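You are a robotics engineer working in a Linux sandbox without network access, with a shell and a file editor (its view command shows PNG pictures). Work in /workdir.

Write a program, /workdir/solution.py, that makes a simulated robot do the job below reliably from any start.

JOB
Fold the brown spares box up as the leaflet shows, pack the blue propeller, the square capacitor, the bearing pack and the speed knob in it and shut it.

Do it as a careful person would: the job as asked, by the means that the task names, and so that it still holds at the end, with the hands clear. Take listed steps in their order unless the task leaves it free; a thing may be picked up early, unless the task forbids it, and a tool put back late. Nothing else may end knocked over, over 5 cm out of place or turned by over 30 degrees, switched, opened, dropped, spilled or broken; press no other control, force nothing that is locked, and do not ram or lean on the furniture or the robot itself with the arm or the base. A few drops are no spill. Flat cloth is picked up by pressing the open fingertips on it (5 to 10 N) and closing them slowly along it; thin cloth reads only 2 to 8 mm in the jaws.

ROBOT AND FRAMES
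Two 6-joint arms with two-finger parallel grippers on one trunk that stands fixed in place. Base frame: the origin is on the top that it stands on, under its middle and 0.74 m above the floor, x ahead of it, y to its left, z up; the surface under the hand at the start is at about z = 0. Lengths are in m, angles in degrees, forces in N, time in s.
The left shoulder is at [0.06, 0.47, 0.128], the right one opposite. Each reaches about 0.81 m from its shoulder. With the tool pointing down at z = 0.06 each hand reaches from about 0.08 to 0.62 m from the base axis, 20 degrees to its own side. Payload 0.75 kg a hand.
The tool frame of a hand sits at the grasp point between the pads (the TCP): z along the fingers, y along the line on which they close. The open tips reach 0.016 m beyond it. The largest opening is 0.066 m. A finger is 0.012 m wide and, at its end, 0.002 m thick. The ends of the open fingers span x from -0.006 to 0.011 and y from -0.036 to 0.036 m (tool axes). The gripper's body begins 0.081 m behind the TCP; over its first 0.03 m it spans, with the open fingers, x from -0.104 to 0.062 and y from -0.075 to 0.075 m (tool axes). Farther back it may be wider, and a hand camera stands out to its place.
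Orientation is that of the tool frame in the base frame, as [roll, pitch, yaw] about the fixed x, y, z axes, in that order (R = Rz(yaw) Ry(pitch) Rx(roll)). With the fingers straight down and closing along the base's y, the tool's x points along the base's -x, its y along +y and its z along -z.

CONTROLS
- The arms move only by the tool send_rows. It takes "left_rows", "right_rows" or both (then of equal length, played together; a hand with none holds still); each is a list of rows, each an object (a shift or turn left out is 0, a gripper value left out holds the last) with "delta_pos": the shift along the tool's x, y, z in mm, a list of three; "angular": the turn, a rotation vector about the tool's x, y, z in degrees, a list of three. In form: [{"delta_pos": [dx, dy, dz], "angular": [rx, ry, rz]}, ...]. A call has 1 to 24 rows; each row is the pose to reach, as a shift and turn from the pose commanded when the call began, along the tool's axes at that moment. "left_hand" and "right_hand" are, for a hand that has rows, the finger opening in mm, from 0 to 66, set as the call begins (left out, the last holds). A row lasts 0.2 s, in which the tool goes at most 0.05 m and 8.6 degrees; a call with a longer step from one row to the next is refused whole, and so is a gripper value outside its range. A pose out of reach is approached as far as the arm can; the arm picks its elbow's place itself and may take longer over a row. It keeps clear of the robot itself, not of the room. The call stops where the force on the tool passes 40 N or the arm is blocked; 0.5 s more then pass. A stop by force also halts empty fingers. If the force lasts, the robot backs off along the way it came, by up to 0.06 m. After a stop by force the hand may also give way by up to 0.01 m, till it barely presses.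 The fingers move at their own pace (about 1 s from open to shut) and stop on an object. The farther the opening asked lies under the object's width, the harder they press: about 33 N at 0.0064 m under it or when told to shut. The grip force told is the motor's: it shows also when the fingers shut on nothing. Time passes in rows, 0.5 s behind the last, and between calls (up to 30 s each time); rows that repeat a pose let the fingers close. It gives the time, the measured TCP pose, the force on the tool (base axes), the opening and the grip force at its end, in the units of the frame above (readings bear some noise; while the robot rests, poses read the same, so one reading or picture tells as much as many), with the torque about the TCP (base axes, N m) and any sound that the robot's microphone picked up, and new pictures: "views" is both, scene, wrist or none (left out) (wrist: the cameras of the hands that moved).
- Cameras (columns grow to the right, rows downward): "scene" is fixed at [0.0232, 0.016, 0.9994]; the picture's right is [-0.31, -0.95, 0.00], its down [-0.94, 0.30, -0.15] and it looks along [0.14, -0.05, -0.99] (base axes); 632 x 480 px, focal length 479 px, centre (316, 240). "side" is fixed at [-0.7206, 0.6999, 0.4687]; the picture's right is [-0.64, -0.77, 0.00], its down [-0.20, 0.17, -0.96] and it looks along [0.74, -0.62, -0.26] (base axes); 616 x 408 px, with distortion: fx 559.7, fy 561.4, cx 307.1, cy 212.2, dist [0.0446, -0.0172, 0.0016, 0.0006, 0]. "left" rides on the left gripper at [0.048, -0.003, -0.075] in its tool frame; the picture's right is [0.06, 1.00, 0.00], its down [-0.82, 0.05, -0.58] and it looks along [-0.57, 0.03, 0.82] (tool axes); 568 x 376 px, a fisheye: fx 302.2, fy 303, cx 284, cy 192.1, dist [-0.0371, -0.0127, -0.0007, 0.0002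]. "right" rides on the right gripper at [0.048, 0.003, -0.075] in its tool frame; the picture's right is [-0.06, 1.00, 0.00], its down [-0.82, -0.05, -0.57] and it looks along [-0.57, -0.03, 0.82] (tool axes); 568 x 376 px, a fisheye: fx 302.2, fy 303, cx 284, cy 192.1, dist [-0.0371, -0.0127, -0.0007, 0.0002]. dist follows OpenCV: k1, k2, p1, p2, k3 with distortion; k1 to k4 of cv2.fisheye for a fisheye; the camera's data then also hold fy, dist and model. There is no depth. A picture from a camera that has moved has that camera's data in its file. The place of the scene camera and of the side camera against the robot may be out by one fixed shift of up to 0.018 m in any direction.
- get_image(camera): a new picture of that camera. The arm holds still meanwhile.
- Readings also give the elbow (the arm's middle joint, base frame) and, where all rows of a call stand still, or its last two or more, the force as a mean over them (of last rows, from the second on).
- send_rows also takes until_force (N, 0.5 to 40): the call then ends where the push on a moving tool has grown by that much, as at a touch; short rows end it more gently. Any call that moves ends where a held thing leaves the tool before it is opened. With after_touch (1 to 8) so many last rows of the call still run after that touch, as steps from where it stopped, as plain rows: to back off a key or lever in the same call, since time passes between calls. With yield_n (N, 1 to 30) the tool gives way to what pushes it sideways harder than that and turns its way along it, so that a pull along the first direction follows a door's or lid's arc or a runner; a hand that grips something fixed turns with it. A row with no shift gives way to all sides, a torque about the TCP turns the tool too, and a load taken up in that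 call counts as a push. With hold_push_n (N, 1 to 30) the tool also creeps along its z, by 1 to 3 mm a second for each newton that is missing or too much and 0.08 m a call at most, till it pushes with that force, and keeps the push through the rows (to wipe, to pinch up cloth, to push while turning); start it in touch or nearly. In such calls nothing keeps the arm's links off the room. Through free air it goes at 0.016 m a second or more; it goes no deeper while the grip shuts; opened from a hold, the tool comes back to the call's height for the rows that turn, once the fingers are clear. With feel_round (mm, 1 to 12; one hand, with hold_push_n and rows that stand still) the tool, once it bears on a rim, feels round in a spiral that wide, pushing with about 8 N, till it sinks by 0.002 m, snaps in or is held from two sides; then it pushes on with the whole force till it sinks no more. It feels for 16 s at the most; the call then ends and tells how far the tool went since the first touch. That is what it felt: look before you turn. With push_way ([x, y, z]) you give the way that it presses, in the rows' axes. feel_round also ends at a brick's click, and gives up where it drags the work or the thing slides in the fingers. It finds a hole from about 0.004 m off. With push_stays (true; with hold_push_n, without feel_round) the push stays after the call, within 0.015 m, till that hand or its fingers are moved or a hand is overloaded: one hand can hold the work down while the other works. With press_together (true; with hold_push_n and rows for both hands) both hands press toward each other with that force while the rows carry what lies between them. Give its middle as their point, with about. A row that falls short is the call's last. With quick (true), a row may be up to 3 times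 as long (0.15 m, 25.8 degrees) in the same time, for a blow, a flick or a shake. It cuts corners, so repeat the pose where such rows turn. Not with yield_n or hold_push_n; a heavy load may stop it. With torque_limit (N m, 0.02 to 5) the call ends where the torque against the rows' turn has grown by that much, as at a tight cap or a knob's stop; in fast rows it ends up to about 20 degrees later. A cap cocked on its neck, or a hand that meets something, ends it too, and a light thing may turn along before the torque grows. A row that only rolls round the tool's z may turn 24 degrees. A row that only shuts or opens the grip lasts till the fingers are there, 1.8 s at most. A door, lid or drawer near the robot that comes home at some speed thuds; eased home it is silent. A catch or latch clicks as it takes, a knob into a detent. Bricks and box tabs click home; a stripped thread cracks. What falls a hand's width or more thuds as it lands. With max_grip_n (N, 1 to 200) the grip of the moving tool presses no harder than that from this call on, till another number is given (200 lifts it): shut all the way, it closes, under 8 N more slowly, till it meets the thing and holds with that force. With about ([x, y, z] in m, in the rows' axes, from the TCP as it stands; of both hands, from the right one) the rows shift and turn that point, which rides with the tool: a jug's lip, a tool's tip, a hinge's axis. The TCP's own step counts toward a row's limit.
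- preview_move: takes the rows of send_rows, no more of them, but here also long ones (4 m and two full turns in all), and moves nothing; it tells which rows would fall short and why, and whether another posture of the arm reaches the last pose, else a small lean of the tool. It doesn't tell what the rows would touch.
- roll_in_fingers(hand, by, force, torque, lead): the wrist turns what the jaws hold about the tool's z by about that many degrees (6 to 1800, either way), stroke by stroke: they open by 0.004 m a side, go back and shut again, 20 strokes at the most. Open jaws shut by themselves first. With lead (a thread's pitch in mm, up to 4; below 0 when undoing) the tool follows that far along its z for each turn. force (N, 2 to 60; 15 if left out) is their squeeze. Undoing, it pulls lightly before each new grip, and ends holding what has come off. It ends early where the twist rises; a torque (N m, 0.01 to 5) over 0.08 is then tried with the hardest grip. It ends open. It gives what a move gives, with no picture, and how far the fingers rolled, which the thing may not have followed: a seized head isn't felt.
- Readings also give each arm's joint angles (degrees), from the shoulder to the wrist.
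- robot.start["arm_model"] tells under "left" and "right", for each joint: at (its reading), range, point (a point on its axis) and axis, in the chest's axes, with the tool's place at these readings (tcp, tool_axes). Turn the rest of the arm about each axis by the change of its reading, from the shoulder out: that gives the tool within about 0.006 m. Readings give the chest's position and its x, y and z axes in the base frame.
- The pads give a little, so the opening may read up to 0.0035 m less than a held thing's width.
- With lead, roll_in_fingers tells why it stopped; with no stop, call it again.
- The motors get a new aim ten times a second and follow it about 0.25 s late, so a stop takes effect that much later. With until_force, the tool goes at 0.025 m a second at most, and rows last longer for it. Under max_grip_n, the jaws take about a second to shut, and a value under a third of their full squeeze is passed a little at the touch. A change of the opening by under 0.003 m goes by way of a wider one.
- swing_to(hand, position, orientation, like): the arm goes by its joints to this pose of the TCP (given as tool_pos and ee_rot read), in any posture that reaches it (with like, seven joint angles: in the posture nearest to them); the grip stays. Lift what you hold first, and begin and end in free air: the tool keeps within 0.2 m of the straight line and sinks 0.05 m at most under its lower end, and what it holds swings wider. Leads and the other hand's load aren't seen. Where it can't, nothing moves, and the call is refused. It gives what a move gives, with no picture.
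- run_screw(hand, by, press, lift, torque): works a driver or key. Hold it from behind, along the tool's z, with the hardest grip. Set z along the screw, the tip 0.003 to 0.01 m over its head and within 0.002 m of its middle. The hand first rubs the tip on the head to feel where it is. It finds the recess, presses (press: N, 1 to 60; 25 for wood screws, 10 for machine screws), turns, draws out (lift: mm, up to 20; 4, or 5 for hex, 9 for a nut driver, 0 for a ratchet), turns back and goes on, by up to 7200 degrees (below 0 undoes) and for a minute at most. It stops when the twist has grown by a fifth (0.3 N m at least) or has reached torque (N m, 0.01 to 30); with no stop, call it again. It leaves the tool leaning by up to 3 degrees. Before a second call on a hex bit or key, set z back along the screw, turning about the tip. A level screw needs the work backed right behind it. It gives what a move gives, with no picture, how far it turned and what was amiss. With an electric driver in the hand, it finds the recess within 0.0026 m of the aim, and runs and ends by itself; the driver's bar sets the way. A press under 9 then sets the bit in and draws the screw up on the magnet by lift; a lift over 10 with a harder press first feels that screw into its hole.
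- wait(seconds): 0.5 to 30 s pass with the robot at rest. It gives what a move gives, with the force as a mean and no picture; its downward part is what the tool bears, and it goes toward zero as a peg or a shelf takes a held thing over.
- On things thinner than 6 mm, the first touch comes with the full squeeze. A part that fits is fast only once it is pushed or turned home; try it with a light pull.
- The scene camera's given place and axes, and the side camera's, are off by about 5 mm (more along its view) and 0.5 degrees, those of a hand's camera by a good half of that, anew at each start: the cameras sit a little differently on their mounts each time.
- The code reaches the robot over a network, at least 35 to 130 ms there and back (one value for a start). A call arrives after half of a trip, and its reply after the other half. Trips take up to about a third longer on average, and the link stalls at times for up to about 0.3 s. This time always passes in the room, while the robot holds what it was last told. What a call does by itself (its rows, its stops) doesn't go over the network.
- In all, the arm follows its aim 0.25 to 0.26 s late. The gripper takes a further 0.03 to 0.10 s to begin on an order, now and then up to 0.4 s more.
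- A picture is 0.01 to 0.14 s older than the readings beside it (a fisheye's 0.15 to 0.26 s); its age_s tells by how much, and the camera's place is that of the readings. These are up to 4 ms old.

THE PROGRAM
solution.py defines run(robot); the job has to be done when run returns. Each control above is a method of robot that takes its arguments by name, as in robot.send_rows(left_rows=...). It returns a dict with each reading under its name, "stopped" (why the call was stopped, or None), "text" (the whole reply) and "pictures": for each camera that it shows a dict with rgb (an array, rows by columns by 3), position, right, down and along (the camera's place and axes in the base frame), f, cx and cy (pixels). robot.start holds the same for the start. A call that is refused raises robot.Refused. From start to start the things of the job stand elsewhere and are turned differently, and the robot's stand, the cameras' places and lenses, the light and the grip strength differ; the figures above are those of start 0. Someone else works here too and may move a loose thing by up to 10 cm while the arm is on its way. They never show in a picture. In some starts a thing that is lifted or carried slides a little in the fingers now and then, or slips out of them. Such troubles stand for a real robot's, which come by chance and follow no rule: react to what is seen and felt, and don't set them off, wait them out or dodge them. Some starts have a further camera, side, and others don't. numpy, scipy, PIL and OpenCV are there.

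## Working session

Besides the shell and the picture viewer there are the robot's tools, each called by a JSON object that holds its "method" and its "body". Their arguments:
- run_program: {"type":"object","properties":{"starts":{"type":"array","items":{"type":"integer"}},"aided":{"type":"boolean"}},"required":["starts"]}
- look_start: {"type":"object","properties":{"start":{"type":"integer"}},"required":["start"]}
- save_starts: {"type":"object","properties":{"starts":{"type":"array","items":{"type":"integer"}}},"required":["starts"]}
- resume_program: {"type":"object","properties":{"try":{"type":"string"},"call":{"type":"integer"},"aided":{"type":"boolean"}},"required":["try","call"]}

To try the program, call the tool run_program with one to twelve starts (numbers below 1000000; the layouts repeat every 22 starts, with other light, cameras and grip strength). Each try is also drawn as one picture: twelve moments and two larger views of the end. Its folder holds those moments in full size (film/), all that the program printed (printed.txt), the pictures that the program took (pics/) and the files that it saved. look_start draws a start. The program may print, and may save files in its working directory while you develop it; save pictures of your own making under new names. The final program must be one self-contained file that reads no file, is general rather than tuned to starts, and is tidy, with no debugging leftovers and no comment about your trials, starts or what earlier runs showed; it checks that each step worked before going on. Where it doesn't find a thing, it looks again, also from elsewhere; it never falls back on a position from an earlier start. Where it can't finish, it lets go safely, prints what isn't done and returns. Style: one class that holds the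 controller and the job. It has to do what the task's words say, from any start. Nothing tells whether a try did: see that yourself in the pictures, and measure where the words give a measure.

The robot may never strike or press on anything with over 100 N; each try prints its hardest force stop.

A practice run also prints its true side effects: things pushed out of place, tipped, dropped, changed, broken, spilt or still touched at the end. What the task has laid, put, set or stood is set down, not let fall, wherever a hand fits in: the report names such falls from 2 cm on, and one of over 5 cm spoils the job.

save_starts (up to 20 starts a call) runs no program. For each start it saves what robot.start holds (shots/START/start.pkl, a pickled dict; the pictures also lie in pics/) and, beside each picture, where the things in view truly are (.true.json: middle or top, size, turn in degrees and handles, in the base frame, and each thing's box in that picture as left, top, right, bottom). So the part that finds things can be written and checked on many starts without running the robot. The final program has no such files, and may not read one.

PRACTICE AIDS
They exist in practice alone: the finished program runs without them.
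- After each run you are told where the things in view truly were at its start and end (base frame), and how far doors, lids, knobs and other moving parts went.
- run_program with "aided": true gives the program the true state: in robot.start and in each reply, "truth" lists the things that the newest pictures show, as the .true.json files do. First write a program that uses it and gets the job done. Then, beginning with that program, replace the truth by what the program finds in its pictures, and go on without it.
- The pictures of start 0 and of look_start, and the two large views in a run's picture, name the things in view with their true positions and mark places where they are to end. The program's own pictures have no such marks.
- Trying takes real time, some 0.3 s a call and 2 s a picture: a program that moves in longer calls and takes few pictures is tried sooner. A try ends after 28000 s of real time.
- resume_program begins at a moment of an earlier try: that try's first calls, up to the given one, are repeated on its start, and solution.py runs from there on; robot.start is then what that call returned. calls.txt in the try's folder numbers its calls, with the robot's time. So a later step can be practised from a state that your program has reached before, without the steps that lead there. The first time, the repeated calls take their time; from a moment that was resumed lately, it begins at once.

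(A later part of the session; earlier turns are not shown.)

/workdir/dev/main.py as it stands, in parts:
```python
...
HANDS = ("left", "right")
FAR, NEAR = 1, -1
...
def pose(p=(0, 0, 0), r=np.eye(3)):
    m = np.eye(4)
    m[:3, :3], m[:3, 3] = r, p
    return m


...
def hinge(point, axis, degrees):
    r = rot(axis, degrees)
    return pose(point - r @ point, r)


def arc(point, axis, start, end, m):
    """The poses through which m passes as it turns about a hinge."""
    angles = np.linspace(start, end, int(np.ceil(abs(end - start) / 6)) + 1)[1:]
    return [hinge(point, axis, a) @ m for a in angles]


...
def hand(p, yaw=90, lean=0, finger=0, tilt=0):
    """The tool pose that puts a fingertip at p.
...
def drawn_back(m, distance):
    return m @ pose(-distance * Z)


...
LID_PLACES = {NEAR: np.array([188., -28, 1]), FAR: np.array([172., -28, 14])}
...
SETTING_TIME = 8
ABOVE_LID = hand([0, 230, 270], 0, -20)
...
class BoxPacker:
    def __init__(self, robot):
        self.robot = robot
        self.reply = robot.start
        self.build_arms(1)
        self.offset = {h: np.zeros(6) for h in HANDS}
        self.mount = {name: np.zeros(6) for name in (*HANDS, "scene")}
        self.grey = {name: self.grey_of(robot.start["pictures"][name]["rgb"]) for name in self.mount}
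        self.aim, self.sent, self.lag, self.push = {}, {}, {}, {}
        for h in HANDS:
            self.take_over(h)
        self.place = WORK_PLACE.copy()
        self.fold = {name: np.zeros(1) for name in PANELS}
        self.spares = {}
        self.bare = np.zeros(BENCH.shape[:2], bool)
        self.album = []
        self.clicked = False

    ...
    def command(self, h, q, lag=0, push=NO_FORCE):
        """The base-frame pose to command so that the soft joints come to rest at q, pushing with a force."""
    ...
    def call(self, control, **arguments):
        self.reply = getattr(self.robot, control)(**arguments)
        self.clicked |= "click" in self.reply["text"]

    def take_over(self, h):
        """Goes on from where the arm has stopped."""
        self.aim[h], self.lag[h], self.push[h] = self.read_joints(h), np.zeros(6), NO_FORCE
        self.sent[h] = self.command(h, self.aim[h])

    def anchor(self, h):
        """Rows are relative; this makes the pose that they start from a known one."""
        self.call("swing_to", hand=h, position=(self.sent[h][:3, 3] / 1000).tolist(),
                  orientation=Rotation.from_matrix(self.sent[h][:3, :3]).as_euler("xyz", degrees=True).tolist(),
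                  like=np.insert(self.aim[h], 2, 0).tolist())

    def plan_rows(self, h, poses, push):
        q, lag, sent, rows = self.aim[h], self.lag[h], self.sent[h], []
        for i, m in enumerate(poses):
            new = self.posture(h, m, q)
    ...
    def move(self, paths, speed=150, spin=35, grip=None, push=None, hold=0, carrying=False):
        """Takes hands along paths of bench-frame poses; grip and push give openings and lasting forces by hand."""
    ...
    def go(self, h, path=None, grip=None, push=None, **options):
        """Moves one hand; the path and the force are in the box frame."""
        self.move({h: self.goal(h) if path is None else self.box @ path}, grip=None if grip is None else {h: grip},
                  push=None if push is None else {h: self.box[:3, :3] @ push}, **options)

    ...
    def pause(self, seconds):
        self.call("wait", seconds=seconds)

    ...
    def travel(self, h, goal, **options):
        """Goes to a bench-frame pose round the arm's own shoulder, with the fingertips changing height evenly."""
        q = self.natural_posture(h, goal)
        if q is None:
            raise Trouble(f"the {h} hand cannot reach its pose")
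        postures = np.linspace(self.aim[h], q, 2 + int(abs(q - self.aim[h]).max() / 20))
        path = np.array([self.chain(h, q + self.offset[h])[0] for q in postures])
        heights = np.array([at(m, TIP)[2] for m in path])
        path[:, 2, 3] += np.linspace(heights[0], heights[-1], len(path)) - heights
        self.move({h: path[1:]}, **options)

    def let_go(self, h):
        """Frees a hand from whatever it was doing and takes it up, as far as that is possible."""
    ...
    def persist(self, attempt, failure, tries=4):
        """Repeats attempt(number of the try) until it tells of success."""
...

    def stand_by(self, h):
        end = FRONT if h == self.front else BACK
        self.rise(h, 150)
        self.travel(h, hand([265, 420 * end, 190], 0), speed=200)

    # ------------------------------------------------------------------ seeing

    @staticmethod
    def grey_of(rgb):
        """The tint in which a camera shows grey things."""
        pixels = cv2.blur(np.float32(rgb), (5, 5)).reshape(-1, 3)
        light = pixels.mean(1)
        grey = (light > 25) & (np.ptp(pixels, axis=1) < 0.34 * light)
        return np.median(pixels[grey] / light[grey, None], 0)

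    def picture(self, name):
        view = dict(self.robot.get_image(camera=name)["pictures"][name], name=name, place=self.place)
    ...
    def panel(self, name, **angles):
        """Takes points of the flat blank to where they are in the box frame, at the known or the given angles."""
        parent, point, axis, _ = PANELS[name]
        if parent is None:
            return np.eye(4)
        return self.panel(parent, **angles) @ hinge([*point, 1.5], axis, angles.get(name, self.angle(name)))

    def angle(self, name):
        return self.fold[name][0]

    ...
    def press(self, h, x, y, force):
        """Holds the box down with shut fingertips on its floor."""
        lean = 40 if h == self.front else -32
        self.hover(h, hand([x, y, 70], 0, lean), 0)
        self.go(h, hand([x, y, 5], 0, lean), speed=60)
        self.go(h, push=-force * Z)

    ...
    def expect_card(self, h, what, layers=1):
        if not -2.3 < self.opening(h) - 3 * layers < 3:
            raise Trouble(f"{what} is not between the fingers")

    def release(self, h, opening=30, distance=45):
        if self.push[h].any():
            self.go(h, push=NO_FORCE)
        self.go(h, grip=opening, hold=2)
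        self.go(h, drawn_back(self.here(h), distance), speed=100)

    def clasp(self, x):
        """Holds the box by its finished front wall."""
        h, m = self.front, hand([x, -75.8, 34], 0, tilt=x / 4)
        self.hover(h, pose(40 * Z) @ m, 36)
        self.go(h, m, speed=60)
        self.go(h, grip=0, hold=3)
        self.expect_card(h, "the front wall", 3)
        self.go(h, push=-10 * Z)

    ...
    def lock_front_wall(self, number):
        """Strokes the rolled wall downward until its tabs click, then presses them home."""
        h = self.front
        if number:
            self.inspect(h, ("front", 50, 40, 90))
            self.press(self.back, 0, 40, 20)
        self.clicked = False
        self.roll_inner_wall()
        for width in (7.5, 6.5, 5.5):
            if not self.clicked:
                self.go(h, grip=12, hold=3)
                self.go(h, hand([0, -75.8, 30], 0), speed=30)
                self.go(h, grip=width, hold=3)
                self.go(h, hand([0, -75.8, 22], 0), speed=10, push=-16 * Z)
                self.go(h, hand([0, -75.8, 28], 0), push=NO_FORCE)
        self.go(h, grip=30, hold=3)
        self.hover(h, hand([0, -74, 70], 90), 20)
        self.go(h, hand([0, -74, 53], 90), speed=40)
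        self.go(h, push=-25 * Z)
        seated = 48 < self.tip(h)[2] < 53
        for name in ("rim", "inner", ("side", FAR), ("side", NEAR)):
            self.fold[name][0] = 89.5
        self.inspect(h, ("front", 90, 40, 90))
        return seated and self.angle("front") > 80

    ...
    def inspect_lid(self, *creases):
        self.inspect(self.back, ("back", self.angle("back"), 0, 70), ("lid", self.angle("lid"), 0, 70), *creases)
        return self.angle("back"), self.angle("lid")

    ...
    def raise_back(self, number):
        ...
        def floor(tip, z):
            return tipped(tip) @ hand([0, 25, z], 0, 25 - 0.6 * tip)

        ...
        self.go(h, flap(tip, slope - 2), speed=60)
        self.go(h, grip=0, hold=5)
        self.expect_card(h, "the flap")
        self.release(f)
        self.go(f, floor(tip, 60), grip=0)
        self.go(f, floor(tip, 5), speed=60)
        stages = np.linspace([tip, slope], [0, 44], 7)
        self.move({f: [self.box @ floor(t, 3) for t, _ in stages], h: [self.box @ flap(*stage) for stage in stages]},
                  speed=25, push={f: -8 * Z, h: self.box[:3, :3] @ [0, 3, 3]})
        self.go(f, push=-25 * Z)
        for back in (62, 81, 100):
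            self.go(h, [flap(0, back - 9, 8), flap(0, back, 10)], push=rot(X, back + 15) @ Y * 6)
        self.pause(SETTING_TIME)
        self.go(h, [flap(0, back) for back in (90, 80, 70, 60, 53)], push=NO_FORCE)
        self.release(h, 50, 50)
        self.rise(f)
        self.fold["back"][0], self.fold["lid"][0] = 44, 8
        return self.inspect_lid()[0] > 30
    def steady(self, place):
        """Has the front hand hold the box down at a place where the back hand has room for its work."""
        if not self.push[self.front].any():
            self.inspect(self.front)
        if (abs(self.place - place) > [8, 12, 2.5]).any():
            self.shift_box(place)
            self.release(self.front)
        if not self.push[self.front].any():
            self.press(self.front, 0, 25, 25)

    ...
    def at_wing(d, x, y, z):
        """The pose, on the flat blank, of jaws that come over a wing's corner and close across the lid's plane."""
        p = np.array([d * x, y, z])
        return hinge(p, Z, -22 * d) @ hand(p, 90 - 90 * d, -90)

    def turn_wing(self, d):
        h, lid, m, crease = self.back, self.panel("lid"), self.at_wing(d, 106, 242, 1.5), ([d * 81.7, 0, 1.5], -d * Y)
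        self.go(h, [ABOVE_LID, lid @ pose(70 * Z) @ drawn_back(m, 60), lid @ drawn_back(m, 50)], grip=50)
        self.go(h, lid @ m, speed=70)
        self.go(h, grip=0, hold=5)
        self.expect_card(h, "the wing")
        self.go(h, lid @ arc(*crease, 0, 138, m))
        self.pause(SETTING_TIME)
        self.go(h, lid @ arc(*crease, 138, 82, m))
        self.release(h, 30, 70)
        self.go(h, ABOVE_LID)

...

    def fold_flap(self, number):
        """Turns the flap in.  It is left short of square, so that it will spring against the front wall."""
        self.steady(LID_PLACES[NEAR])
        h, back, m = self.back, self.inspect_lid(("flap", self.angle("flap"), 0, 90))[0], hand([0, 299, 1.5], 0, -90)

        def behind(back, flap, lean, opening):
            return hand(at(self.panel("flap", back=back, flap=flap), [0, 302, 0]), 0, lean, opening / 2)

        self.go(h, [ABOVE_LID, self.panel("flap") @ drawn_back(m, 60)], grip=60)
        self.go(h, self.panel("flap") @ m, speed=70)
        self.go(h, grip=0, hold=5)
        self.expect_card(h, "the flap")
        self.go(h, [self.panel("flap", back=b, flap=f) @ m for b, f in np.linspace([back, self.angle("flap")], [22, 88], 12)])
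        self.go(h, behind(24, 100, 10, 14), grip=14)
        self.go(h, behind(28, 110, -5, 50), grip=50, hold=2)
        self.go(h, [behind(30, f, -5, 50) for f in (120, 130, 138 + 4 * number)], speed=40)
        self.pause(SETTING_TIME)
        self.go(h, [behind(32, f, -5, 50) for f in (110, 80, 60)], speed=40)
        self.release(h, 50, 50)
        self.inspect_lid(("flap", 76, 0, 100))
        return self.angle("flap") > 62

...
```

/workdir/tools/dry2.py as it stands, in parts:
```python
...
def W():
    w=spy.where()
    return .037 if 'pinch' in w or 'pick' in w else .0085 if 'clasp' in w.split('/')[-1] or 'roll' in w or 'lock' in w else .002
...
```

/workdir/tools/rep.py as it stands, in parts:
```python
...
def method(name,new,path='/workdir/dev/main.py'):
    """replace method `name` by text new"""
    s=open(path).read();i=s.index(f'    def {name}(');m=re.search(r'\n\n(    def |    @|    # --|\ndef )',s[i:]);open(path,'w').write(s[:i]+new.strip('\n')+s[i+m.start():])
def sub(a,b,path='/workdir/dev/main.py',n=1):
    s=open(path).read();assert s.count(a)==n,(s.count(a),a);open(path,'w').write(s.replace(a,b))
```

```bash
cd /workdir && cat dev/spy.py; cat tools/m tools/o tools/v tools/rep.py tools/dry2.py tools/off.py
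```

```text
import sys,pickle,traceback,time,os
sys.path.insert(0,'/workdir/dev')
from main import *
import dbg
np.set_printoptions(precision=1,suppress=True,linewidth=200)
class Spy(dbg.Dbg):
    def __init__(s,robot): s.r=robot;s.start=robot.start;s.Refused=robot.Refused;s.n=0;s.truth={};s.note(robot.start)
    def __getattr__(s,k):
        def f(**a):
            s.n+=1;r=getattr(s.r,k)(**a);s.note(r)
            if k!='get_image':
                ex=[l[:150] for l in r['text'].split('\n') if not l.startswith(('left_','right_','time','chest','left joints','right joints','stops so far'))]
                if ex: print('   TEXT',s.n,[e[:90] for e in ex],where()[-50:],*([r['left_ft_force'],r['right_ft_force']] if r['stopped'] else []))
            return r
        return f
def where(): return '/'.join(f'{f.name}:{f.lineno}' for f in traceback.extract_stack() if f.filename.endswith('main.py') and f.name not in('go','move','play','call','run','<lambda>','persist'))
Trouble.__init__=lambda s,m:Exception.__init__(s,m[:60]+' ['+'/'.join(where().split('/')[-3:])+']')
class T(BoxPacker):
    def tplace(s):
        B=s.mirror@s.robot.tbox();y=B[:3,1];return np.array([B[0,3],B[1,3],np.degrees(np.arctan2(-y[0],y[1]))])
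    def tang(s):
        t=s.robot.truth;o={}
        for k,v in t.items():
            if 'now' in v and s.robot.n-v['n']<2:
                if k[0] in 'LR' and k!='LID': k='fn'[int((k[0]=='R')!=(s.mirror[1,1]>0))]+k[1:]
                o[k]=v['now']
        return o
    def state(s):
        if 'box' not in s.robot.truth: return ''
        A=s.tang();old=s.__dict__.setdefault('shown',{});ch={k:v for k,v in A.items() if abs(v-old.get(k,0))>2.5};old.update(ch)
        return f"err {s.place-s.tplace()} "+(f"tilt{s.robot.truth['box']['tilt']} " if s.robot.truth['box']['tilt'] else '')+' '.join(f'{k}={v:.0f}' for k,v in ch.items())
    def log(s,tag,h=None):
        h=h or s.front;s.picture(h);s.picture('scene')
        print(s.robot.n,tag,'tip',s.tip(h),'d',s.tip(h)-at(s.here(h),TIP),'w %.1f'%s.opening(h),'F%.0f'%np.linalg.norm(s.reply[h+'_ft_force']),s.state())
    def expect_card(s,h,what,*a):
        print(s.robot.n,'card?',what,'w %.1f'%s.opening(h));super().expect_card(h,what,*a)
    def feel_bench(s,*a):
        z=super().feel_bench(*a);print(s.robot.n,'bench z %.1f'%z);return z
    def pause(s,t):
        super().pause(t);s.log('paused',s.last)
    def go(s,h,*a,**k):
        s.last=h;super().go(h,*a,**k)
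        if any(w in where().split('/')[-1] for w in WATCH): s.log(where().split('/')[-1],h)
    def picture(s,name):
        v=super().picture(name)
        PICS.append(dict({k:x for k,x in v.items() if k not in('light','warm','green','dark','card','rgb')},jpg=cv2.imencode('.png',v['rgb'])[1],n=s.robot.n,truth=dict(s.robot.truth),cam=s.camera(v),place=s.place.copy(),fold={k:a.copy() for k,a in s.fold.items()},where=where()))
        return v
    def fit(s,*a): s.shares=super().fit(*a);return s.shares
    def calibrate(s,*a):
        try: super().calibrate(*a)
        finally: print(s.robot.n,'calib',s.place,s.state(),(s.shares*100).astype(int),'\n   ',*[s.offset[h] for h in HANDS],*[s.mount[h][:3] for h in HANDS])
    def survey(s,h,*c,**k):
        try: return super().survey(h,*c,**k)
        finally: print(s.robot.n,'survey',(s.shares*100).astype(int),*[f'{"".join(map(str,x[0]))}~{s.angle(x[0]):.0f}' for x in c],s.state())
    def terr(s,name):
        t=s.robot.truth.get(name)
        if not t or name not in s.spares: return s.spares.get(name)
        p=at(s.mirror,np.array(t['centre'])*1000);e=s.spares[name]-[p[0],p[1],t['yaw']*s.mirror[1,1]];P=SPARES[name]['period'];e[2]=(e[2]+P/2)%P-P/2;return e
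    def spot(s,*a):
        f=super().spot(*a)
        for k,v in f.items(): s.__dict__.setdefault('sc',{}).setdefault(k,[]).append(int(100*v[0]))
        return f
    def search(s,names):
        s.sc={}
        try: super().search(names)
        finally: print(s.robot.n,'search',*[f'{n.split()[1][:4]} {max(s.sc.get(n,[0]))}/{len(s.sc.get(n,[]))} {s.terr(n)}' for n in names])
    def locate(s,name):
        s.sc={}
        try: super().locate(name)
        finally: print(s.robot.n,'locate',name,s.spares[name],s.sc.get(name),'err',s.terr(name))
PICS=[];WATCH=[]
def make(first=0,last=99,load=None,extra=None,cls=T,watch=()):
    WATCH.extend(watch)
    def run(robot):
        sys.stdout=open('out.txt','w',buffering=1);spy=Spy(robot);t0=time.time()
        if load:
            s=cls.__new__(cls);s.__dict__.update(pickle.load(open(f'/workdir/runs/{load}/state{first-1}.pkl','rb')));s.robot=spy;spy.n=s.n;spy.truth=s.truth
        else: s=cls(spy)
        try:
            for i,(what,step) in list(enumerate(s.steps()))[first:last+1]:
                step();print(f'== {i} {what} @{spy.n} t={s.reply["time"]:.0f} real={time.time()-t0:.0f}');s.n=spy.n;s.truth=spy.truth
                pickle.dump({k:v for k,v in s.__dict__.items() if k!='robot' and (k!='album' or i<2)},open(f'state{i}.pkl','wb'))
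            if extra: extra(s)
        except Exception: print('FAIL @',spy.n,'\n'.join(l for l in traceback.format_exc().split('\n')[3:] if not l.startswith('    ')).replace('File "/workdir/dev/main.py", ','').replace('\n',';'))
        pickle.dump(dict(pics=PICS,**{k:getattr(s,k) for k in('offset','mount','grey','mirror','arm','front','back')}),open('pics.pkl','wb'))
    return run
#!/bin/bash
echo "import sys;sys.path.insert(0,'/workdir/dev')
from spy import *
run=make($1)" > /workdir/solution.py
#!/bin/bash
d=$(ls -d /workdir/runs/* | tail -1); n=$(basename $d | cut -d_ -f1)
for r in /workdir/runs/${n}_*; do echo "== $(basename $r)"; tail -n ${1:-200} $r/out.txt; done; date +%T
#!/usr/bin/env python3
# tools/v [-r run] [-c x0,y0,x1,y1] [-s scale] [-n cols] patterns...  -> view/a.png
import sys,glob,cv2,numpy as np,argparse,os
p=argparse.ArgumentParser();p.add_argument('-r');p.add_argument('-c');p.add_argument('-s',type=float,default=1);p.add_argument('-n',type=int,default=2);p.add_argument('-l',type=int,default=99);p.add_argument('pat',nargs='+');a=p.parse_args()
r=sorted(glob.glob('/workdir/runs/'+(a.r or '*')))[-1]
fs=[f for q in a.pat for f in sorted(glob.glob(f'{r}/pics/*{q}*.png') if '/' not in q else glob.glob(f'{r}/{q}*.png'))][-a.l:]
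ims=[]
for f in fs:
    im=cv2.imread(f)
    if a.c: x0,y0,x1,y1=map(int,a.c.split(','));im=im[y0:y1,x0:x1]
    im=cv2.resize(im,None,fx=a.s,fy=a.s,interpolation=cv2.INTER_CUBIC if a.s>1 else cv2.INTER_AREA);cv2.putText(im,os.path.basename(f)[:-4],(3,14),0,.5,(0,0,255),1);ims.append(im)
h,w=max(i.shape[0] for i in ims),max(i.shape[1] for i in ims);n=min(a.n,len(ims));o=np.zeros((h*-(-len(ims)//n),w*n,3),np.uint8)
for k,i in enumerate(ims): o[k//n*h:k//n*h+i.shape[0],k%n*w:k%n*w+i.shape[1]]=i
cv2.imwrite('/workdir/view/a.png',o);print(r,len(fs),o.shape)
import re
def method(name,new,path='/workdir/dev/main.py'):
    """replace method `name` by text new"""
    s=open(path).read();i=s.index(f'    def {name}(');m=re.search(r'\n\n(    def |    @|    # --|\ndef )',s[i:]);open(path,'w').write(s[:i]+new.strip('\n')+s[i+m.start():])
def sub(a,b,path='/workdir/dev/main.py',n=1):
    s=open(path).read();assert s.count(a)==n,(s.count(a),a);open(path,'w').write(s.replace(a,b))
# kinematic dry run of dev/main.py on layouts: python3 tools/dry2.py first last layouts...
import sys,os,pickle,traceback;sys.path[:0]=['/workdir/tools','/workdir/dev']
from lay import things
from clear import cloud,POST
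from scipy.spatial import cKDTree
from main import *
import main,spy
main.STIFFNESS*=1e4
class Fake:
    class Refused(Exception): pass
    def __init__(s,n):
        s.start=pickle.load(open(f'/workdir/shots/{n}/start.pkl','rb'));s.k=BoxPacker(s);s.r=dict(s.start);s.P=dict(s.k.sent);s.q=dict(s.k.aim);s.T=things(n);s.w=dict(left=66,right=66);s.seen={}
        l=s.T.get('leaflet') or dict(centre=[-.15,.1,0],yaw=90);s.L=inv(lying(l['centre'][0]*1000,l['centre'][1]*1000,l['yaw']))
    def put(s,h,M):
        s.P[h]=M;s.q[h]=s.k.solve(h,M,s.q[h]);s.r=dict(s.r)
        s.r.update({h+'_tool_pos':M[:3,3]/1000,h+'_ee_rot':Rotation.from_matrix(M[:3,:3]).as_euler('xyz',degrees=True),h+'_joint angles':np.insert(s.q[h],2,0)})
    def swing_to(s,hand,position,orientation,like): s.put(hand,pose(np.array(position)*1000,Rotation.from_euler('xyz',orientation,degrees=True).as_matrix()));return s.r
    def send_rows(s,**k):
        P=dict(s.P);hs=[h for h in HANDS if h+'_rows' in k];n=len(k[hs[0]+'_rows']);G=[]
        for h in hs:
            if h+'_hand' in k: s.w[h]=k[h+'_hand'];s.r[h+'_width']=s.w[h]/1000 or W()
        for i in list(range(n))[::-3][::-1]:
            for h in hs: r=k[h+'_rows'][i];s.put(h,P[h]@twist(np.r_[r['delta_pos'],r['angular']]))
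            (a,la,za),(b,lb,zb)=[cloud(s.k,h,s.q[h],s.w[h]) for h in HANDS];d=lambda p,r:cKDTree(p).query(r)[0].min()
            def leaf(p):
                p=at(s.L,p);return np.max([abs(p[:,0])-210,p[:,1]-96,((p[:,2])*151-(p[:,1]+96.5)*265)/305,p[:,2]-265],0).min()
            ab=np.vstack([a,b]);low=ab[ab[:,2]<135]
            G.append([min(d(a,b),d(a,lb)-35,d(b,la)-35,d(la,lb)-70),min(d(ab,POST),d(la,POST)-35,d(lb,POST)-35,*(np.hypot(low[:,0],low[:,1])-8))-15,min(za,zb),min(leaf(ab),leaf(np.vstack([la,lb]))-35),
               min(min((s.q[h]-s.k.arm[h]['range'][:,0]).min(),(s.k.arm[h]['range'][:,1]-s.q[h]).min(),abs(s.q[h][4])-8) for h in hs)])
        G=np.min(G,0)
        if (G<[12,15,5,30,4]).any(): w=spy.where();s.seen[w]=np.minimum(s.seen.get(w,G),G)
        s.r['time']+=.2*n+.6;s.r['text']='click';return s.r
    def wait(s,seconds): s.r['time']+=seconds;return s.r
def W():
    w=spy.where()
    return .037 if 'pinch' in w or 'pick' in w else .0085 if 'clasp' in w.split('/')[-1] or 'roll' in w or 'lock' in w else .002
class Dry(BoxPacker):
    slid=0;npic=0
    def true(s,k):
        t=s.robot.T.get(k) or dict(centre=[.3,-.3*s.mirror[1,1]],yaw=0);M=s.mirror@lying(t['centre'][0]*1000,t['centre'][1]*1000,t['yaw']);return np.array([M[0,3],M[1,3],np.degrees(np.arctan2(-M[0,1],M[1,1]))])
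    def posture(s,h,g,n):
        q=super().posture(h,g,n)
        if q is None and 'handy' not in spy.where(): print('   no posture',s.solve(h,g,n),at(inv(s.box)@g,TIP))
        return q
    def persist(s,a,f,t=4):
        for i in range(t):
            if a(i): return
    def picture(s,n): s.npic+=1;return dict(place=s.place)
    def find_blank(s):
        for h in HANDS: s.stand_by(h)
        s.slid|='slide' in spy.where();s.place=WORK_PLACE+DELTA if s.slid else s.true('brown spares box');return dict(place=s.place)
    def fit(s,v,*a): print('views',len(v),end=' ');return np.ones(len(v))
    def survey(s,h,*c,**k):
        for x in c: s.fold[x[0]][0]=x[1]
        if s.angle('back')==44: s.fold['back'][0]=float(os.environ.get('B',44))
    def spot(s,v,names,*a):
        s.bare[5:-5,5:-5]=1;return {n:(2,s.spares.get(n,s.true(n)).copy()) for n in names}
DELTA=np.array(eval(os.environ.get('D','0,0,0')))
first,last=map(int,sys.argv[1:3])
for n in map(int,sys.argv[3:]) if sys.argv[3:] else range(22):
    f=Fake(n);s=Dry(f);print('\n#',n,end=' ')
    try:
        if first:
            if abs(s.true('brown spares box')[2])>90: s.build_arms(-1)
            s.slid=1;s.find_blank();s.spares={k:np.array([300,-300-60*i,20.]) for i,k in enumerate(SPARES)}
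        for what,step in s.steps()[first:last+1]: step()
    except Exception: print('FAIL',';'.join(l for l in traceback.format_exc().split('\n')[3:] if not l.startswith('    ')).replace('File "/workdir/dev/main.py", ',''))
    print('t',round(f.r['time']),'pics',s.npic,end='')
    for w,G in f.seen.items(): print('\n   ',' '.join(f'{k}={g:.0f}' for k,g,l in zip('arms post table/shoulder leaflet joint'.split(),G,[12,15,5,30,4]) if g<l),w[-70:],end='')
print()
# offline helpers on a run's pics.pkl
import sys,pickle,glob,os;sys.path[:0]=['/workdir/dev']
from spy import *
import dbg
class Off(BoxPacker):
    def __init__(s,run):
        s.dir=sorted(glob.glob(f'/workdir/runs/{run}*'))[-1];d=pickle.load(open(s.dir+'/pics.pkl','rb'));s.__dict__.update(d);s.bare=np.zeros(BENCH.shape[:2],bool)
    def view(s,p):
        v=dict(p,rgb=cv2.imdecode(p['jpg'],1));return s.develop(v)
    def at_n(s,n): return next(p for p in s.pics if p['n']>=n)
    def truth(s,p):
        B=s.mirror@dbg.truebox(p['truth']);y=B[:3,1];sg=int(s.mirror[1,1]);N={'FW':'front','WT':'rim','IW':'inner','BW':'back','LID':'lid','FL':'flap'}
        for c,d in(('R',sg),('L',-sg)): N.update({c+'S':('side',d),c+'W':('wing',d),c+'FE':('ear',d,-1),c+'BE':('ear',d,1)})
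        return np.array([B[0,3],B[1,3],np.degrees(np.arctan2(-y[0],y[1]))]),{N[k]:t['now'] for k,t in p['truth'].items() if k in N}
    def draw(s,v,sc=2):
        im=cv2.resize(v['rgb'][...,::-1],None,fx=sc,fy=sc,interpolation=cv2.INTER_CUBIC);P=lambda p:tuple(int(round((x+.5)*sc-.5)) for x in np.clip(p,-9999,9999))
        F=s.card_edges(v['place'])[0]
        for p in s.pixels(v,F).reshape(-1,2): cv2.circle(im,P(p),0,(255,255,0),1)
        face,index,found,normal=s.find_edges(v,4);m=((found-s.pixels(v,F[face,index]))*normal).sum(1)
        for p,e in zip(found,m): cv2.circle(im,P(p),2,(0,255,0) if abs(e)<2.5 else (0,0,255),-1)
        return im
```

```bash
cd /workdir && cp dev/main.py dev/main_v1.py && grep -n "def " dev/job.py && sed -n '/def crimp/,$p' dev/job.py | head -170
```

```text
4:def hand(p, yaw=90, lean=0, finger=0):
8:def arc(point, axis, start, end, m):
14:    def go(s, h, path=(), grip=None, push=None, **k):
17:    def here(s, h): return inv(s.box) @ s.goal(h)
18:    def rise(s, h, z=70, **k):
20:    def press(s, h, x, y, force):
24:    def feel(s, h, m):
27:    def pause(s, t): s.heard(s.robot.wait(seconds=t))
28:    def side(s, d):
52:    def far(s): s.side(1)
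53:    def near(s): s.side(-1)
54:    def ear(s, h, d, e):
62:    def fears(s):
64:    def flift(s):
78:    def roll(s):
80:        def wall(a, b):
97:    def seat(s):
100:    def pin(s, x, force):
102:    def clasp(s, x):
105:    def unclasp(s):
107:    def bears(s):
111:    def bwall(s):
128:    def lid(s, a, b): return hinge(np.array([0, 79.1, 1.5]), X, a) @ hinge(np.array([0, 127.1, 1.5]), X, b)
129:    def wings(s):
138:    def crimp(s, frame, skew, end):
141:        def g(f, w, back=0):
148:    def lidnow(s):
150:    def crimps(s):
155:    def flap(s):
166:    def flap2(s):
168:    def astride(s, b, gap=3):
172:    def lidup(s):
180:    def shut(s):
    def crimp(s, frame, skew, end):
        """frame: origin on the crease, y outward along the flat tab, z to the inside"""
        H = s.back; d = 1 if skew >= 0 else -1; r = rot(Z, skew) @ axes(-Y, -d * Z)
        def g(f, w, back=0):
            return frame @ pose(rot(X, f) @ [0, 29, -1.5] - w / 2 * Z - r @ (TIP + back * Z), r)
        s.go(H, [pose(50 * Z) @ g(80, 58, 50), g(80, 58, 35)], grip=58); s.go(H, [g(80, 58), g(100, 58), g(122, 58)], speed=40); s.log('122', H)
        for f in (122, 135, (135 + end) / 2, end):
            w = 29 * np.sin(np.radians(f)) + 2.5
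            s.go(H, g(f, w), grip=w, speed=30, push=-4 * frame[:3, 1]); s.log(f, H)
        s.pause(8); s.go(H, g(100, 50), grip=50, push=0 * Z, speed=40); s.go(H, g(80, 50, 45)); s.look('free')
    def lidnow(s):
        s.look(); s.log('lid', s.back); return s.truth['BW']['now'], s.truth['LID']['now']
    def crimps(s):
        for d in (1,):
            L = s.lid(*s.lidnow()); s.crimp(L @ pose([d * 81.7, 225, 1.5], rot(Z, -90 * d)), 37 * d, 158)
            s.go(s.back, L @ pose(70 * Z) @ inv(L) @ s.here(s.back))
            s.go(s.back, hand([0, 200, 260], 0, -30))
    def flap(s):
        H = s.back; a, b = s.lidnow()
        panel = lambda a, f: s.lid(a, b) @ hinge(np.array([0, 275, 1.5]), X, f)
        m = hand([0, 299, 1.5], 0, -90)
        s.go(H, panel(a, 0) @ m @ pose(-60 * Z), grip=60); s.go(H, panel(a, 0) @ m, speed=70); s.go(H, grip=0, hold=5)
        s.go(H, [panel(a - (a - 22) * t, 88 * t) @ m for t in np.linspace(0, 1, 12)]); s.log('88', H)
        g = lambda a, f, lean, w: hand(at(panel(a, f), [0, 302, 0]), 0, lean, w / 2)
        s.go(H, g(24, 100, 10, 14), grip=14); s.go(H, g(28, 110, -5, 50), grip=50, hold=2); s.log('open', H)
        s.go(H, [g(30, f, -5, 50) for f in (120, 130, 138)], speed=40); s.log('138', H); s.pause(8)
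        s.go(H, [g(32, f, -5, 50) for f in (110, 80, 60)], speed=40, push=0 * Z)
        s.go(H, s.here(H) @ pose(-50 * Z)); s.go(s.back, hand([0, 200, 260], 0, -30)); s.look('free')
    def flap2(s):
        s.crimp(s.lid(*s.lidnow()) @ pose([0, 275, 1.5]), 0, 168)
    def astride(s, b, gap=3):
        L = s.lid(90, b); p = np.array([0, 80.6 + gap, 35]); o = at(L, [0, 127.1, 0]) - p; u = L[:3, 1]
        q = o + u * (np.sqrt((o @ u) ** 2 - o @ o + 66 ** 2) - o @ u)
        return hand(p, 0, np.degrees(np.arctan(q[2] / q[1])), 33)
    def lidup(s):
        F, H = s.front, s.back
        g = lambda a, b, r, lean, w=0: hand(at(s.lid(a, b), [0, 127.1 + r, 0]), 0, lean, -w / 2)
        s.rise(F, 90); s.look()
        s.go(F, hand([0, -75, 80], 90, 50), grip=30); s.go(F, hand([0, -73, 55], 90, 50), speed=40); s.go(F, push=-12 * Z)
        s.go(H, g(28, 5, 175, -30), grip=0); s.go(H, g(28, 5, 135, -40))
        s.go(H, [g(60, 10, 125, -45), g(88, 15, 125, -35), g(90, 35, 100, -42)], speed=100)
        s.go(H, g(90, 40, 45, -42, 66), speed=50, grip=66); s.go(H, [s.astride(44, 10), s.astride(55)], speed=40); s.log('55', H)
    def shut(s):
        F, H = s.front, s.back; g = s.astride
        f = lambda y, z: hand([0, y, z], 90, 55)
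        s.go(H, g(60), speed=30); s.go(F, push=0 * Z); s.go(F, [f(-85, 60), f(-95, 85)]); s.go(H, g(69), speed=20); s.log('67')
        s.go(F, f(-63, 80), speed=30); s.log('tuck')
        s.move({F: s.box @ f(-65, 58), H: s.box @ g(82, 1)}, speed=20); s.log('78')
        s.go(H, g(88, 1), speed=20); s.log('85'); s.go(F, [f(-75, 60), f(-100, 80)]); s.log('83')
        s.go(H, g(91, 1), speed=20, push=-8 * Z); s.log('90', H)
        s.go(F, [hand([0, -55, 75], 90, 45), hand([0, -55, 54], 90, 45)], speed=30); s.go(F, push=-10 * Z); s.pause(10); s.log('held')
        s.rise(H, 160); s.log('back free'); s.rise(F, 160); s.log('free'); s.pause(20); s.look()
```

```bash
cd /workdir && tools/py <<'E'
from rep import *
sub('''        self.aim, self.sent, self.lag, self.push = {}, {}, {}, {}
''','''        self.aim, self.sent, self.lag, self.push, self.anchored = {}, {}, {}, {}, {}
''')
sub('''        self.sent[h] = self.command(h, self.aim[h])

''','''        self.sent[h], self.anchored[h] = self.command(h, self.aim[h]), False

''')
method('anchor','''
    def anchor(self, h):
        """Rows are relative; after a stop, this makes the pose that they start from a known one."""
        if not self.anchored[h]:
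            self.call("swing_to", hand=h, position=(self.sent[h][:3, 3] / 1000).tolist(),
                      orientation=Rotation.from_matrix(self.sent[h][:3, :3]).as_euler("xyz", degrees=True).tolist(),
                      like=np.insert(self.aim[h], 2, 0).tolist())
        self.anchored[h] = True
''')
sub('''        self.move({h: path[1:]}, **options)
''','''        self.move({h: path[1:]}, **options)
        self.anchor(h)
''')
sub('''lean = 40 if h == self.front else -32''','''lean = 22 if h == self.front else -32''')
sub('''        self.go(h, grip=0, hold=3)
        self.expect_card(h, "the front wall", 3)
''','''        self.go(h, grip=6, hold=3)
        self.expect_card(h, "the front wall", 3)
''')
sub('''        self.go(h, push=-25 * Z)
        seated''','''        self.go(h, push=-20 * Z)
        seated''')
sub('25 - 0.6 * tip','25 - tip')
sub('''        self.go(f, push=-25 * Z)''','''        self.go(f, push=-18 * Z)''')
sub('push={f: -8 * Z, h:','push={f: -4 * Z, h:')
sub('self.press(self.front, 0, 25, 25)','self.press(self.front, 0, 25, 18)')
sub('self.at_wing(d, 106, 242, 1.5)','self.at_wing(d, 112, 247, 1.5)')
sub('arc(*crease, 0, 138, m)','arc(*crease, 0, 156, m)')
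sub('arc(*crease, 138, 82, m)','arc(*crease, 156, 93, m)')
E
python3 tools/dry2.py 7 10 7 4; tools/m "7,9,load='059_start7',watch=('turn_wing',)"
```

```text
# 7 FAIL   line 1071, in fold_back_ears;  File "/workdir/tools/dry2.py", line 47, in persist;  line 1064, in fold;  line 896, in clasp;  line 882, in expect_card;main.Trouble: the front wall is not between the fingers [fold:1064/clasp:896/expect_card:882];
t 15 pics 0
# 4 FAIL   line 1071, in fold_back_ears;  File "/workdir/tools/dry2.py", line 47, in persist;  line 1064, in fold;  line 896, in clasp;  line 882, in expect_card;main.Trouble: the front wall is not between the fingers [fold:1064/clasp:896/expect_card:882];
t 17 pics 0
```

```bash
cd /workdir && tools/py <<'E'
from rep import *
sub("s.w[h]/1000 or W()","s.w[h]/1000 if s.w[h]>6 else W()",'/workdir/tools/dry2.py')
E
python3 tools/dry2.py 7 10 7 4; tools/py <<'E'
from rep import *
sub("s.robot=spy;spy.n","s.__dict__.setdefault('anchored',dict.fromkeys(HANDS,False));s.robot=spy;spy.n",'/workdir/dev/spy.py')
E
```

```text
# 7 t 847 pics 0
# 4 t 849 pics 0
```

{"method": "resume_program", "body": {"try": "059_start7", "call": 388, "aided": true}}

```text
start 7: the program ran to its end; ended at 930 s after 214 calls; force stops 0; side effects: spares box is still touched; picture: runs/061_start7/film.png
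truly, at the start (base frame, m): brown spares box middle [0.056, -0.184, 0.002], turned -174.0 degrees; blue propeller middle [0.238, 0.221, 0.01], turned -103.0 degrees; brown spares box inside top [0.056, -0.185, 0.003], turned -174.0 degrees; square capacitor middle [0.035, 0.174, 0.009], turned -134.0 degrees; bearing pack middle [0.184, 0.355, 0.009], turned -24.0 degrees; speed knob middle [0.127, 0.255, 0.009], turned 18.0 degrees; brown spares box left lid wing middle [0.176, -0.377, 0.002], turned to 0.0 degrees (shut 90.0, open 0.0); marker pen middle [0.48, 0.35, 0.009], turned -78.0 degrees; brown spares box left back ear middle [0.176, -0.275, 0.002], turned to 0.0 degrees (shut 90.0, open 0.0); leaflet middle [0.442, -0.115, 0.133], turned -97.0 degrees; brown spares box lid middle [0.076, -0.384, 0.002], turned to 0.0 degrees (shut 90.0, open 0.0); desk calendar middle [0.56, 0.21, 0.065], turned -98.0 degrees; brown spares box left side middle [0.166, -0.173, 0.002], turned to 0.0 degrees (shut 90.0, open 0.0); brown spares box back wall middle [0.066, -0.286, 0.002], turned to -0.0 degrees (shut 90.0, open 0.0)
truly, at the end (base frame, m): brown spares box middle [0.188, 0.029, 0.001], turned 179.0 degrees; blue propeller middle [0.276, 0.294, 0.01], turned -103.0 degrees; brown spares box inside top [0.188, 0.027, 0.003], turned 179.0 degrees; square capacitor middle [0.061, 0.269, 0.009], turned -134.0 degrees; bearing pack middle [0.184, 0.355, 0.009], turned -24.0 degrees; speed knob middle [0.15, 0.296, 0.009], turned 17.0 degrees; brown spares box back wall middle [0.186, -0.068, 0.018], turned to 42.3 degrees (shut 90.0, open 0.0); brown spares box left back ear middle [0.246, -0.047, 0.026], turned to 92.7 degrees (shut 90.0, open 0.0);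 brown spares box right back ear middle [0.127, -0.043, 0.025], turned to 94.7 degrees (shut 90.0, open 0.0); brown spares box left side middle [0.275, 0.027, 0.026], turned to 89.0 degrees (shut 90.0, open 0.0); brown spares box right side middle [0.101, 0.031, 0.026], turned to 89.9 degrees (shut 90.0, open 0.0); brown spares box inner wall middle [0.189, 0.101, 0.027], turned to 94.4 degrees (shut 90.0, open 0.0); brown spares box front wall middle [0.189, 0.108, 0.026], turned to 89.4 degrees (shut 90.0, open 0.0); brown spares box wall top middle [0.189, 0.105, 0.05], turned to 84.7 degrees (shut 90.0, open 0.0); brown spares box left front ear middle [0.247, 0.104, 0.026], turned to 89.6 degrees (shut 90.0, open 0.0); brown spares box right front ear middle [0.132, 0.106, 0.026], turned to 89.6 degrees (shut 90.0, open 0.0)
truly, parts that move: brown spares box left lid wing turns from 90 (shut) to 0 (open) degrees: 0 at the start, -0.1 to 152.5 on the way, 90.6 at the end; brown spares box left back ear turns from 90 (shut) to 0 (open) degrees: 0 at the start, -0.4 to 156.1 on the way, 92.7 at the end; brown spares box lid turns from 90 (shut) to 0 (open) degrees: 0 at the start, -3.7 to 0.1 on the way, -3.7 at the end; brown spares box left side turns from 90 (shut) to 0 (open) degrees: 0 at the start, 0 to 91.7 on the way, 89 at the end; brown spares box back wall turns from 90 (shut) to 0 (open) degrees: -0 at the start, -0.5 to 90.7 on the way, 42.3 at the end; brown spares box inner wall turns from 90 (shut) to 0 (open) degrees: 1.4 at the start, 1.4 to 111.6 on the way, 94.4 at the end; brown spares box wall top turns from 90 (shut) to 0 (open) degrees: 1.4 at the start, 1.4 to 97 on the way, 84.7 at the end; brown spares box right side turns from 90 (shut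) to 0 (open) degrees: 83.3 at the start, 83 to 91.3 on the way, 89.9 at the end
```

```bash
cd /workdir && tools/o
```

```text
== 061_start7
396 survey [97 97] err [-0.6  0.4  0.1] 
399 card? the front wall w 8.9
403 card? the ear w 1.9
407 paused tip [75.  40.2 32.1] d [ 2.4  4.9 -0.9] w 2.2 F11 err [-2.5  2.   1.4] fBE=156
408 card? the ear w 1.9
415 survey [98 98] ear11~92 err [-1.1 -0.9  0.1] fBE=93
423 survey [97 98] err [-0.8  0.3  0.1] 
426 card? the front wall w 8.9
431 card? the ear w 1.9
435 paused tip [-76.3  38.2  32.3] d [-3.7  2.8 -0.7] w 1.9 F8 err [ 0.1  2.8 -0.7] nBE=160 IW=92
436 card? the ear w 1.9
443 survey [97 98] ear-11~92 err [-0.5 -0.9  0.2] nBE=95
== 7 fold the back ears in @446 t=706 real=86
450 survey [98 98] back~2 lid~-2 err [-0.8 -0.7  0.3] 
455 survey [97 98] err [-0.7 -0.1  0.2] 
458 card? the front wall w 8.9
465 survey [86 98] err [-1.   2.5  0.2] 
470 card? the flap w 1.9
483 paused tip [  1.9  42.8 217.7] d [1.9 1.4 2.6] w 1.9 F15 err [-2.8 -0.  -0.4] BW=91 WT=86 FL=-12
491 survey [97 96] back~43 lid~-1 err [-0.8 -0.5  0.3] BW=42
== 8 fold the back wall up @491 t=778 real=143
496 survey [95 98] err [-0.6  0.3  0.1] FL=-1
500 survey [95 98] err [-0.6  0.4  0.2] 
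503 card? the front wall w 8.9
510 survey [74 98] err [-1.6  2.1  0.2] 
520 survey [97 97] back~43 lid~-2 wing1~-0 err [-1.4 -0.   0.2] 
523 turn_wing:1144 tip [130.3 240.9 143.3] d [-0.4  0.7  0.6] w 50.0 F2 err [-1.4 -0.1  0.2] 
526 turn_wing:1145 tip [111.2 206.2 112. ] d [-0.8  1.1 -0.4] w 50.0 F3 err [-1.4 -0.1  0.2] 
529 turn_wing:1146 tip [110.6 206.3 110.5] d [-1.4  1.2 -1.9] w 1.9 F4 err [-1.4 -0.1  0.2] 
529 card? the wing w 1.9
533 turn_wing:1148 tip [ 56.3 197.9 121.1] d [ 2.3  0.8 -0.7] w 1.9 F5 err [-1.2 -0.2  0. ] fW=152 LID=-3 FL=-18
536 paused tip [ 55.6 199.  120. ] d [ 1.6  1.9 -1.8] w 1.9 F3 err [-1.  -0.4 -0. ] 
539 turn_wing:1150 tip [ 79.4 186.3 134.5] d [-0.7  0.9 -0.9] w 1.9 F5 err [-0.9 -0.3  0. ] fW=93 FL=-7
544 turn_wing:1152 tip [ -1.2 230.8 269.2] d [-1.2  0.8 -0.8] w 30.0 F4 err [-0.9 -0.4  0. ] 
548 survey [97 98] back~46 lid~-7 wing1~92 err [-1.2 -0.1  0.3] 
553 survey [96 98] err [-0.9  0.8  0.1] 
556 card? the front wall w 8.9
563 survey [84 97] err [-1.   2.1  0.3] IW=95
573 survey [97 97] back~45 lid~-6 wing-1~1 err [-0.8  0.2  0.4] 
577 turn_wing:1144 tip [-131.8  243.3  139.6] d [-1.1 -0.7  1.7] w 50.0 F2 err [-0.7  0.1  0.4] 
580 turn_wing:1145 tip [-113.1  207.8  108.5] d [-1.1  0.2 -0.8] w 50.0 F2 err [-0.6  0.2  0.3] 
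583 turn_wing:1146 tip [-113.5  206.6  107.6] d [-1.5 -1.  -1.6] w 1.9 F4 err [-0.6  0.2  0.3] 
583 card? the wing w 1.9
587 turn_wing:1148 tip [-52.5 200.6 116.8] d [ 1.5  0.6 -2.2] w 1.9 F6 err [-0.6 -0.6  0.6] nW=153 FL=-16
590 paused tip [-53.  201.2 116.5] d [ 1.   1.2 -2.4] w 1.9 F5 err [-0.2 -0.6  0.5] 
593 turn_wing:1150 tip [-80.  188.6 132. ] d [ 0.1 -0.4 -1. ] w 1.9 F6 err [-0.1 -0.7  0.4] nW=94 FL=-7
598 turn_wing:1152 tip [  0.3 230.  269.1] d [ 0.3  0.  -0.9] w 30.0 F5 err [-0.1 -0.6  0.5] 
602 survey [97 98] back~45 lid~-7 wing-1~91 err [-0.8  0.2  0.3] 
== 9 fold the wings in @602 t=930 real=291
05:36:57
```

```bash
cd /workdir && tools/py <<'E'
from rep import *
s=open('/workdir/dev/main.py').read()
i=s.index('    @staticmethod\n    def at_wing');j=s.index('    def fold_flap')
s=s[:i]+'''    def turn_wing(self, d, number):
        """Grips a wing's outer corner from beyond the lid and rolls it in."""
        h, wing, corner = self.back, ("wing", d), np.array([d * 112, 247, 1.5])
        self.steady(LID_PLACES[d])
        self.inspect_lid((wing, self.angle(wing), 0, 100))
        lid, crease = self.panel("lid"), ([d * 81.7, 0, 1.5], -d * Y)
        m = hinge(corner, Z, -22 * d) @ hand(corner, 90 - 90 * d, -90)
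        first = self.panel(wing) @ m
        self.go(h, [ABOVE_LID, pose(70 * lid[:3, 2]) @ drawn_back(first, 60), drawn_back(first, 50)], grip=50)
        self.go(h, first, speed=70)
        self.go(h, grip=0, hold=5)
        self.expect_card(h, "the wing")
        self.go(h, lid @ arc(*crease, self.angle(wing), 159 + number, m))
        self.pause(SETTING_TIME)
        self.go(h, lid @ arc(*crease, 159 + number, 94, m))
        self.release(h, 30, 70)
        self.go(h, ABOVE_LID)
        self.inspect_lid((wing, 92, 0, 100))
        return self.angle(wing) > 86

    def fold_wings(self):
        for d in (FAR, NEAR):
            self.persist(lambda number: self.turn_wing(d, number), "a wing does not stay in")

'''+s[j:]
open('/workdir/dev/main.py','w').write(s)
E
python3 tools/dry2.py 9 12 7 4; tools/m "10,11,load='061_start7',watch=('fold_flap',)"
```

```text
# 7    no posture [  27.2    8.7  172.6  130.9   68.8 -179.3] [ 82.6 247.   31.8]
FAIL   line 1158, in fold_wings;  File "/workdir/tools/dry2.py", line 47, in persist;  line 1158, in <lambda>;  line 1148, in turn_wing;  line 373, in go;  line 339, in move;  line 320, in plan_rows;main.Trouble: the right hand cannot reach its pose [fold_wings:1158/turn_wing:1148/plan_rows:320];
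t 39 pics 0
    table/shoulder=-51 leaflet=30 fold_wings:1158/turn_wing:1144
    table/shoulder=-49 leaflet=5 fold_wings:1158/turn_wing:1145
    table/shoulder=-49 leaflet=5 fold_wings:1158/turn_wing:1146
# 4    no posture [  27.2    8.6  172.6  130.8   68.7 -179.2] [ 82.6 247.   31.8]
FAIL   line 1158, in fold_wings;  File "/workdir/tools/dry2.py", line 47, in persist;  line 1158, in <lambda>;  line 1148, in turn_wing;  line 373, in go;  line 339, in move;  line 320, in plan_rows;main.Trouble: the left hand cannot reach its pose [fold_wings:1158/turn_wing:1148/plan_rows:320];
t 41 pics 0
    table/shoulder=-51 fold_wings:1158/turn_wing:1144
    table/shoulder=-49 fold_wings:1158/turn_wing:1145
    table/shoulder=-49 fold_wings:1158/turn_wing:1146
```

{"method": "resume_program", "body": {"try": "061_start7", "call": 602, "aided": true}}

```text
start 7: the program ran to its end; ended at 1268 s after 249 calls; force stops 0; side effects: square capacitor was let fall 2 cm into its place; bearing pack was let fall 3 cm into its place; picture: runs/062_start7/film.png
truly, at the start (base frame, m): brown spares box middle [0.056, -0.184, 0.002], turned -174.0 degrees; blue propeller middle [0.238, 0.221, 0.01], turned -103.0 degrees; brown spares box inside top [0.056, -0.185, 0.003], turned -174.0 degrees; square capacitor middle [0.035, 0.174, 0.009], turned -134.0 degrees; bearing pack middle [0.184, 0.355, 0.009], turned -24.0 degrees; speed knob middle [0.127, 0.255, 0.009], turned 18.0 degrees; brown spares box left lid wing middle [0.176, -0.377, 0.002], turned to 0.0 degrees (shut 90.0, open 0.0); marker pen middle [0.48, 0.35, 0.009], turned -78.0 degrees; brown spares box left back ear middle [0.176, -0.275, 0.002], turned to 0.0 degrees (shut 90.0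, open 0.0); leaflet middle [0.442, -0.115, 0.133], turned -97.0 degrees; brown spares box lid middle [0.076, -0.384, 0.002], turned to 0.0 degrees (shut 90.0, open 0.0); desk calendar middle [0.56, 0.21, 0.065], turned -98.0 degrees; brown spares box left side middle [0.166, -0.173, 0.002], turned to 0.0 degrees (shut 90.0, open 0.0); brown spares box back wall middle [0.066, -0.286, 0.002], turned to -0.0 degrees (shut 90.0, open 0.0)
truly, at the end (base frame, m): brown spares box middle [0.21, -0.137, 0.002], turned 172.0 degrees; blue propeller middle [0.276, 0.294, 0.01], turned -103.0 degrees; brown spares box inside top [0.209, -0.139, 0.003], turned 172.0 degrees; square capacitor middle [0.244, -0.041, 0.009], turned 6.0 degrees; bearing pack middle [0.242, -0.007, 0.009], turned 6.0 degrees; speed knob middle [0.19, 0.058, 0.009], turned -9.0 degrees; brown spares box wall top middle [0.22, -0.062, 0.05], turned to 83.7 degrees (shut 90.0, open 0.0); brown spares box front wall middle [0.221, -0.058, 0.026], turned to 89.4 degrees (shut 90.0, open 0.0); brown spares box inner wall middle [0.22, -0.065, 0.027], turned to 95.4 degrees (shut 90.0, open 0.0); brown spares box left front ear middle [0.277, -0.07, 0.026], turned to 89.6 degrees (shut 90.0, open 0.0); brown spares box right front ear middle [0.163, -0.054, 0.026], turned to 89.6 degrees (shut 90.0, open 0.0); brown spares box left side middle [0.296, -0.149, 0.026], turned to 88.9 degrees (shut 90.0, open 0.0); brown spares box right side middle [0.124, -0.125, 0.026], turned to 89.8 degrees (shut 90.0, open 0.0); leaflet middle [0.442, -0.115, 0.133], turned -97.0 degrees; brown spares box left back ear middle [0.258, -0.219, 0.026], turned to 92.4 degrees (shut 90.0, open 0.0); brown spares box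 right back ear middle [0.14, -0.201, 0.026], turned to 94.4 degrees (shut 90.0, open 0.0)
truly, parts that move: brown spares box left lid wing turns from 90 (shut) to 0 (open) degrees: 0 at the start, -0.1 to 152.5 on the way, 90.4 at the end; brown spares box left back ear turns from 90 (shut) to 0 (open) degrees: 0 at the start, -0.4 to 156.1 on the way, 92.4 at the end; brown spares box lid turns from 90 (shut) to 0 (open) degrees: 0 at the start, -3.7 to 0.1 on the way, -1.4 at the end; brown spares box left side turns from 90 (shut) to 0 (open) degrees: 0 at the start, 0 to 89.3 on the way, 88.9 at the end; brown spares box back wall turns from 90 (shut) to 0 (open) degrees: -0 at the start, -0.5 to 90.7 on the way, 31.8 at the end; brown spares box right side turns from 90 (shut) to 0 (open) degrees: 89.2 at the start, 89.2 to 90.2 on the way, 89.8 at the end; brown spares box right back ear turns from 90 (shut) to 0 (open) degrees: -0.7 at the start, -0.7 to 159.5 on the way, 94.4 at the end; brown spares box wall top turns from 90 (shut) to 0 (open) degrees: 89.9 at the start, 83.7 to 89.9 on the way, 83.7 at the end
```

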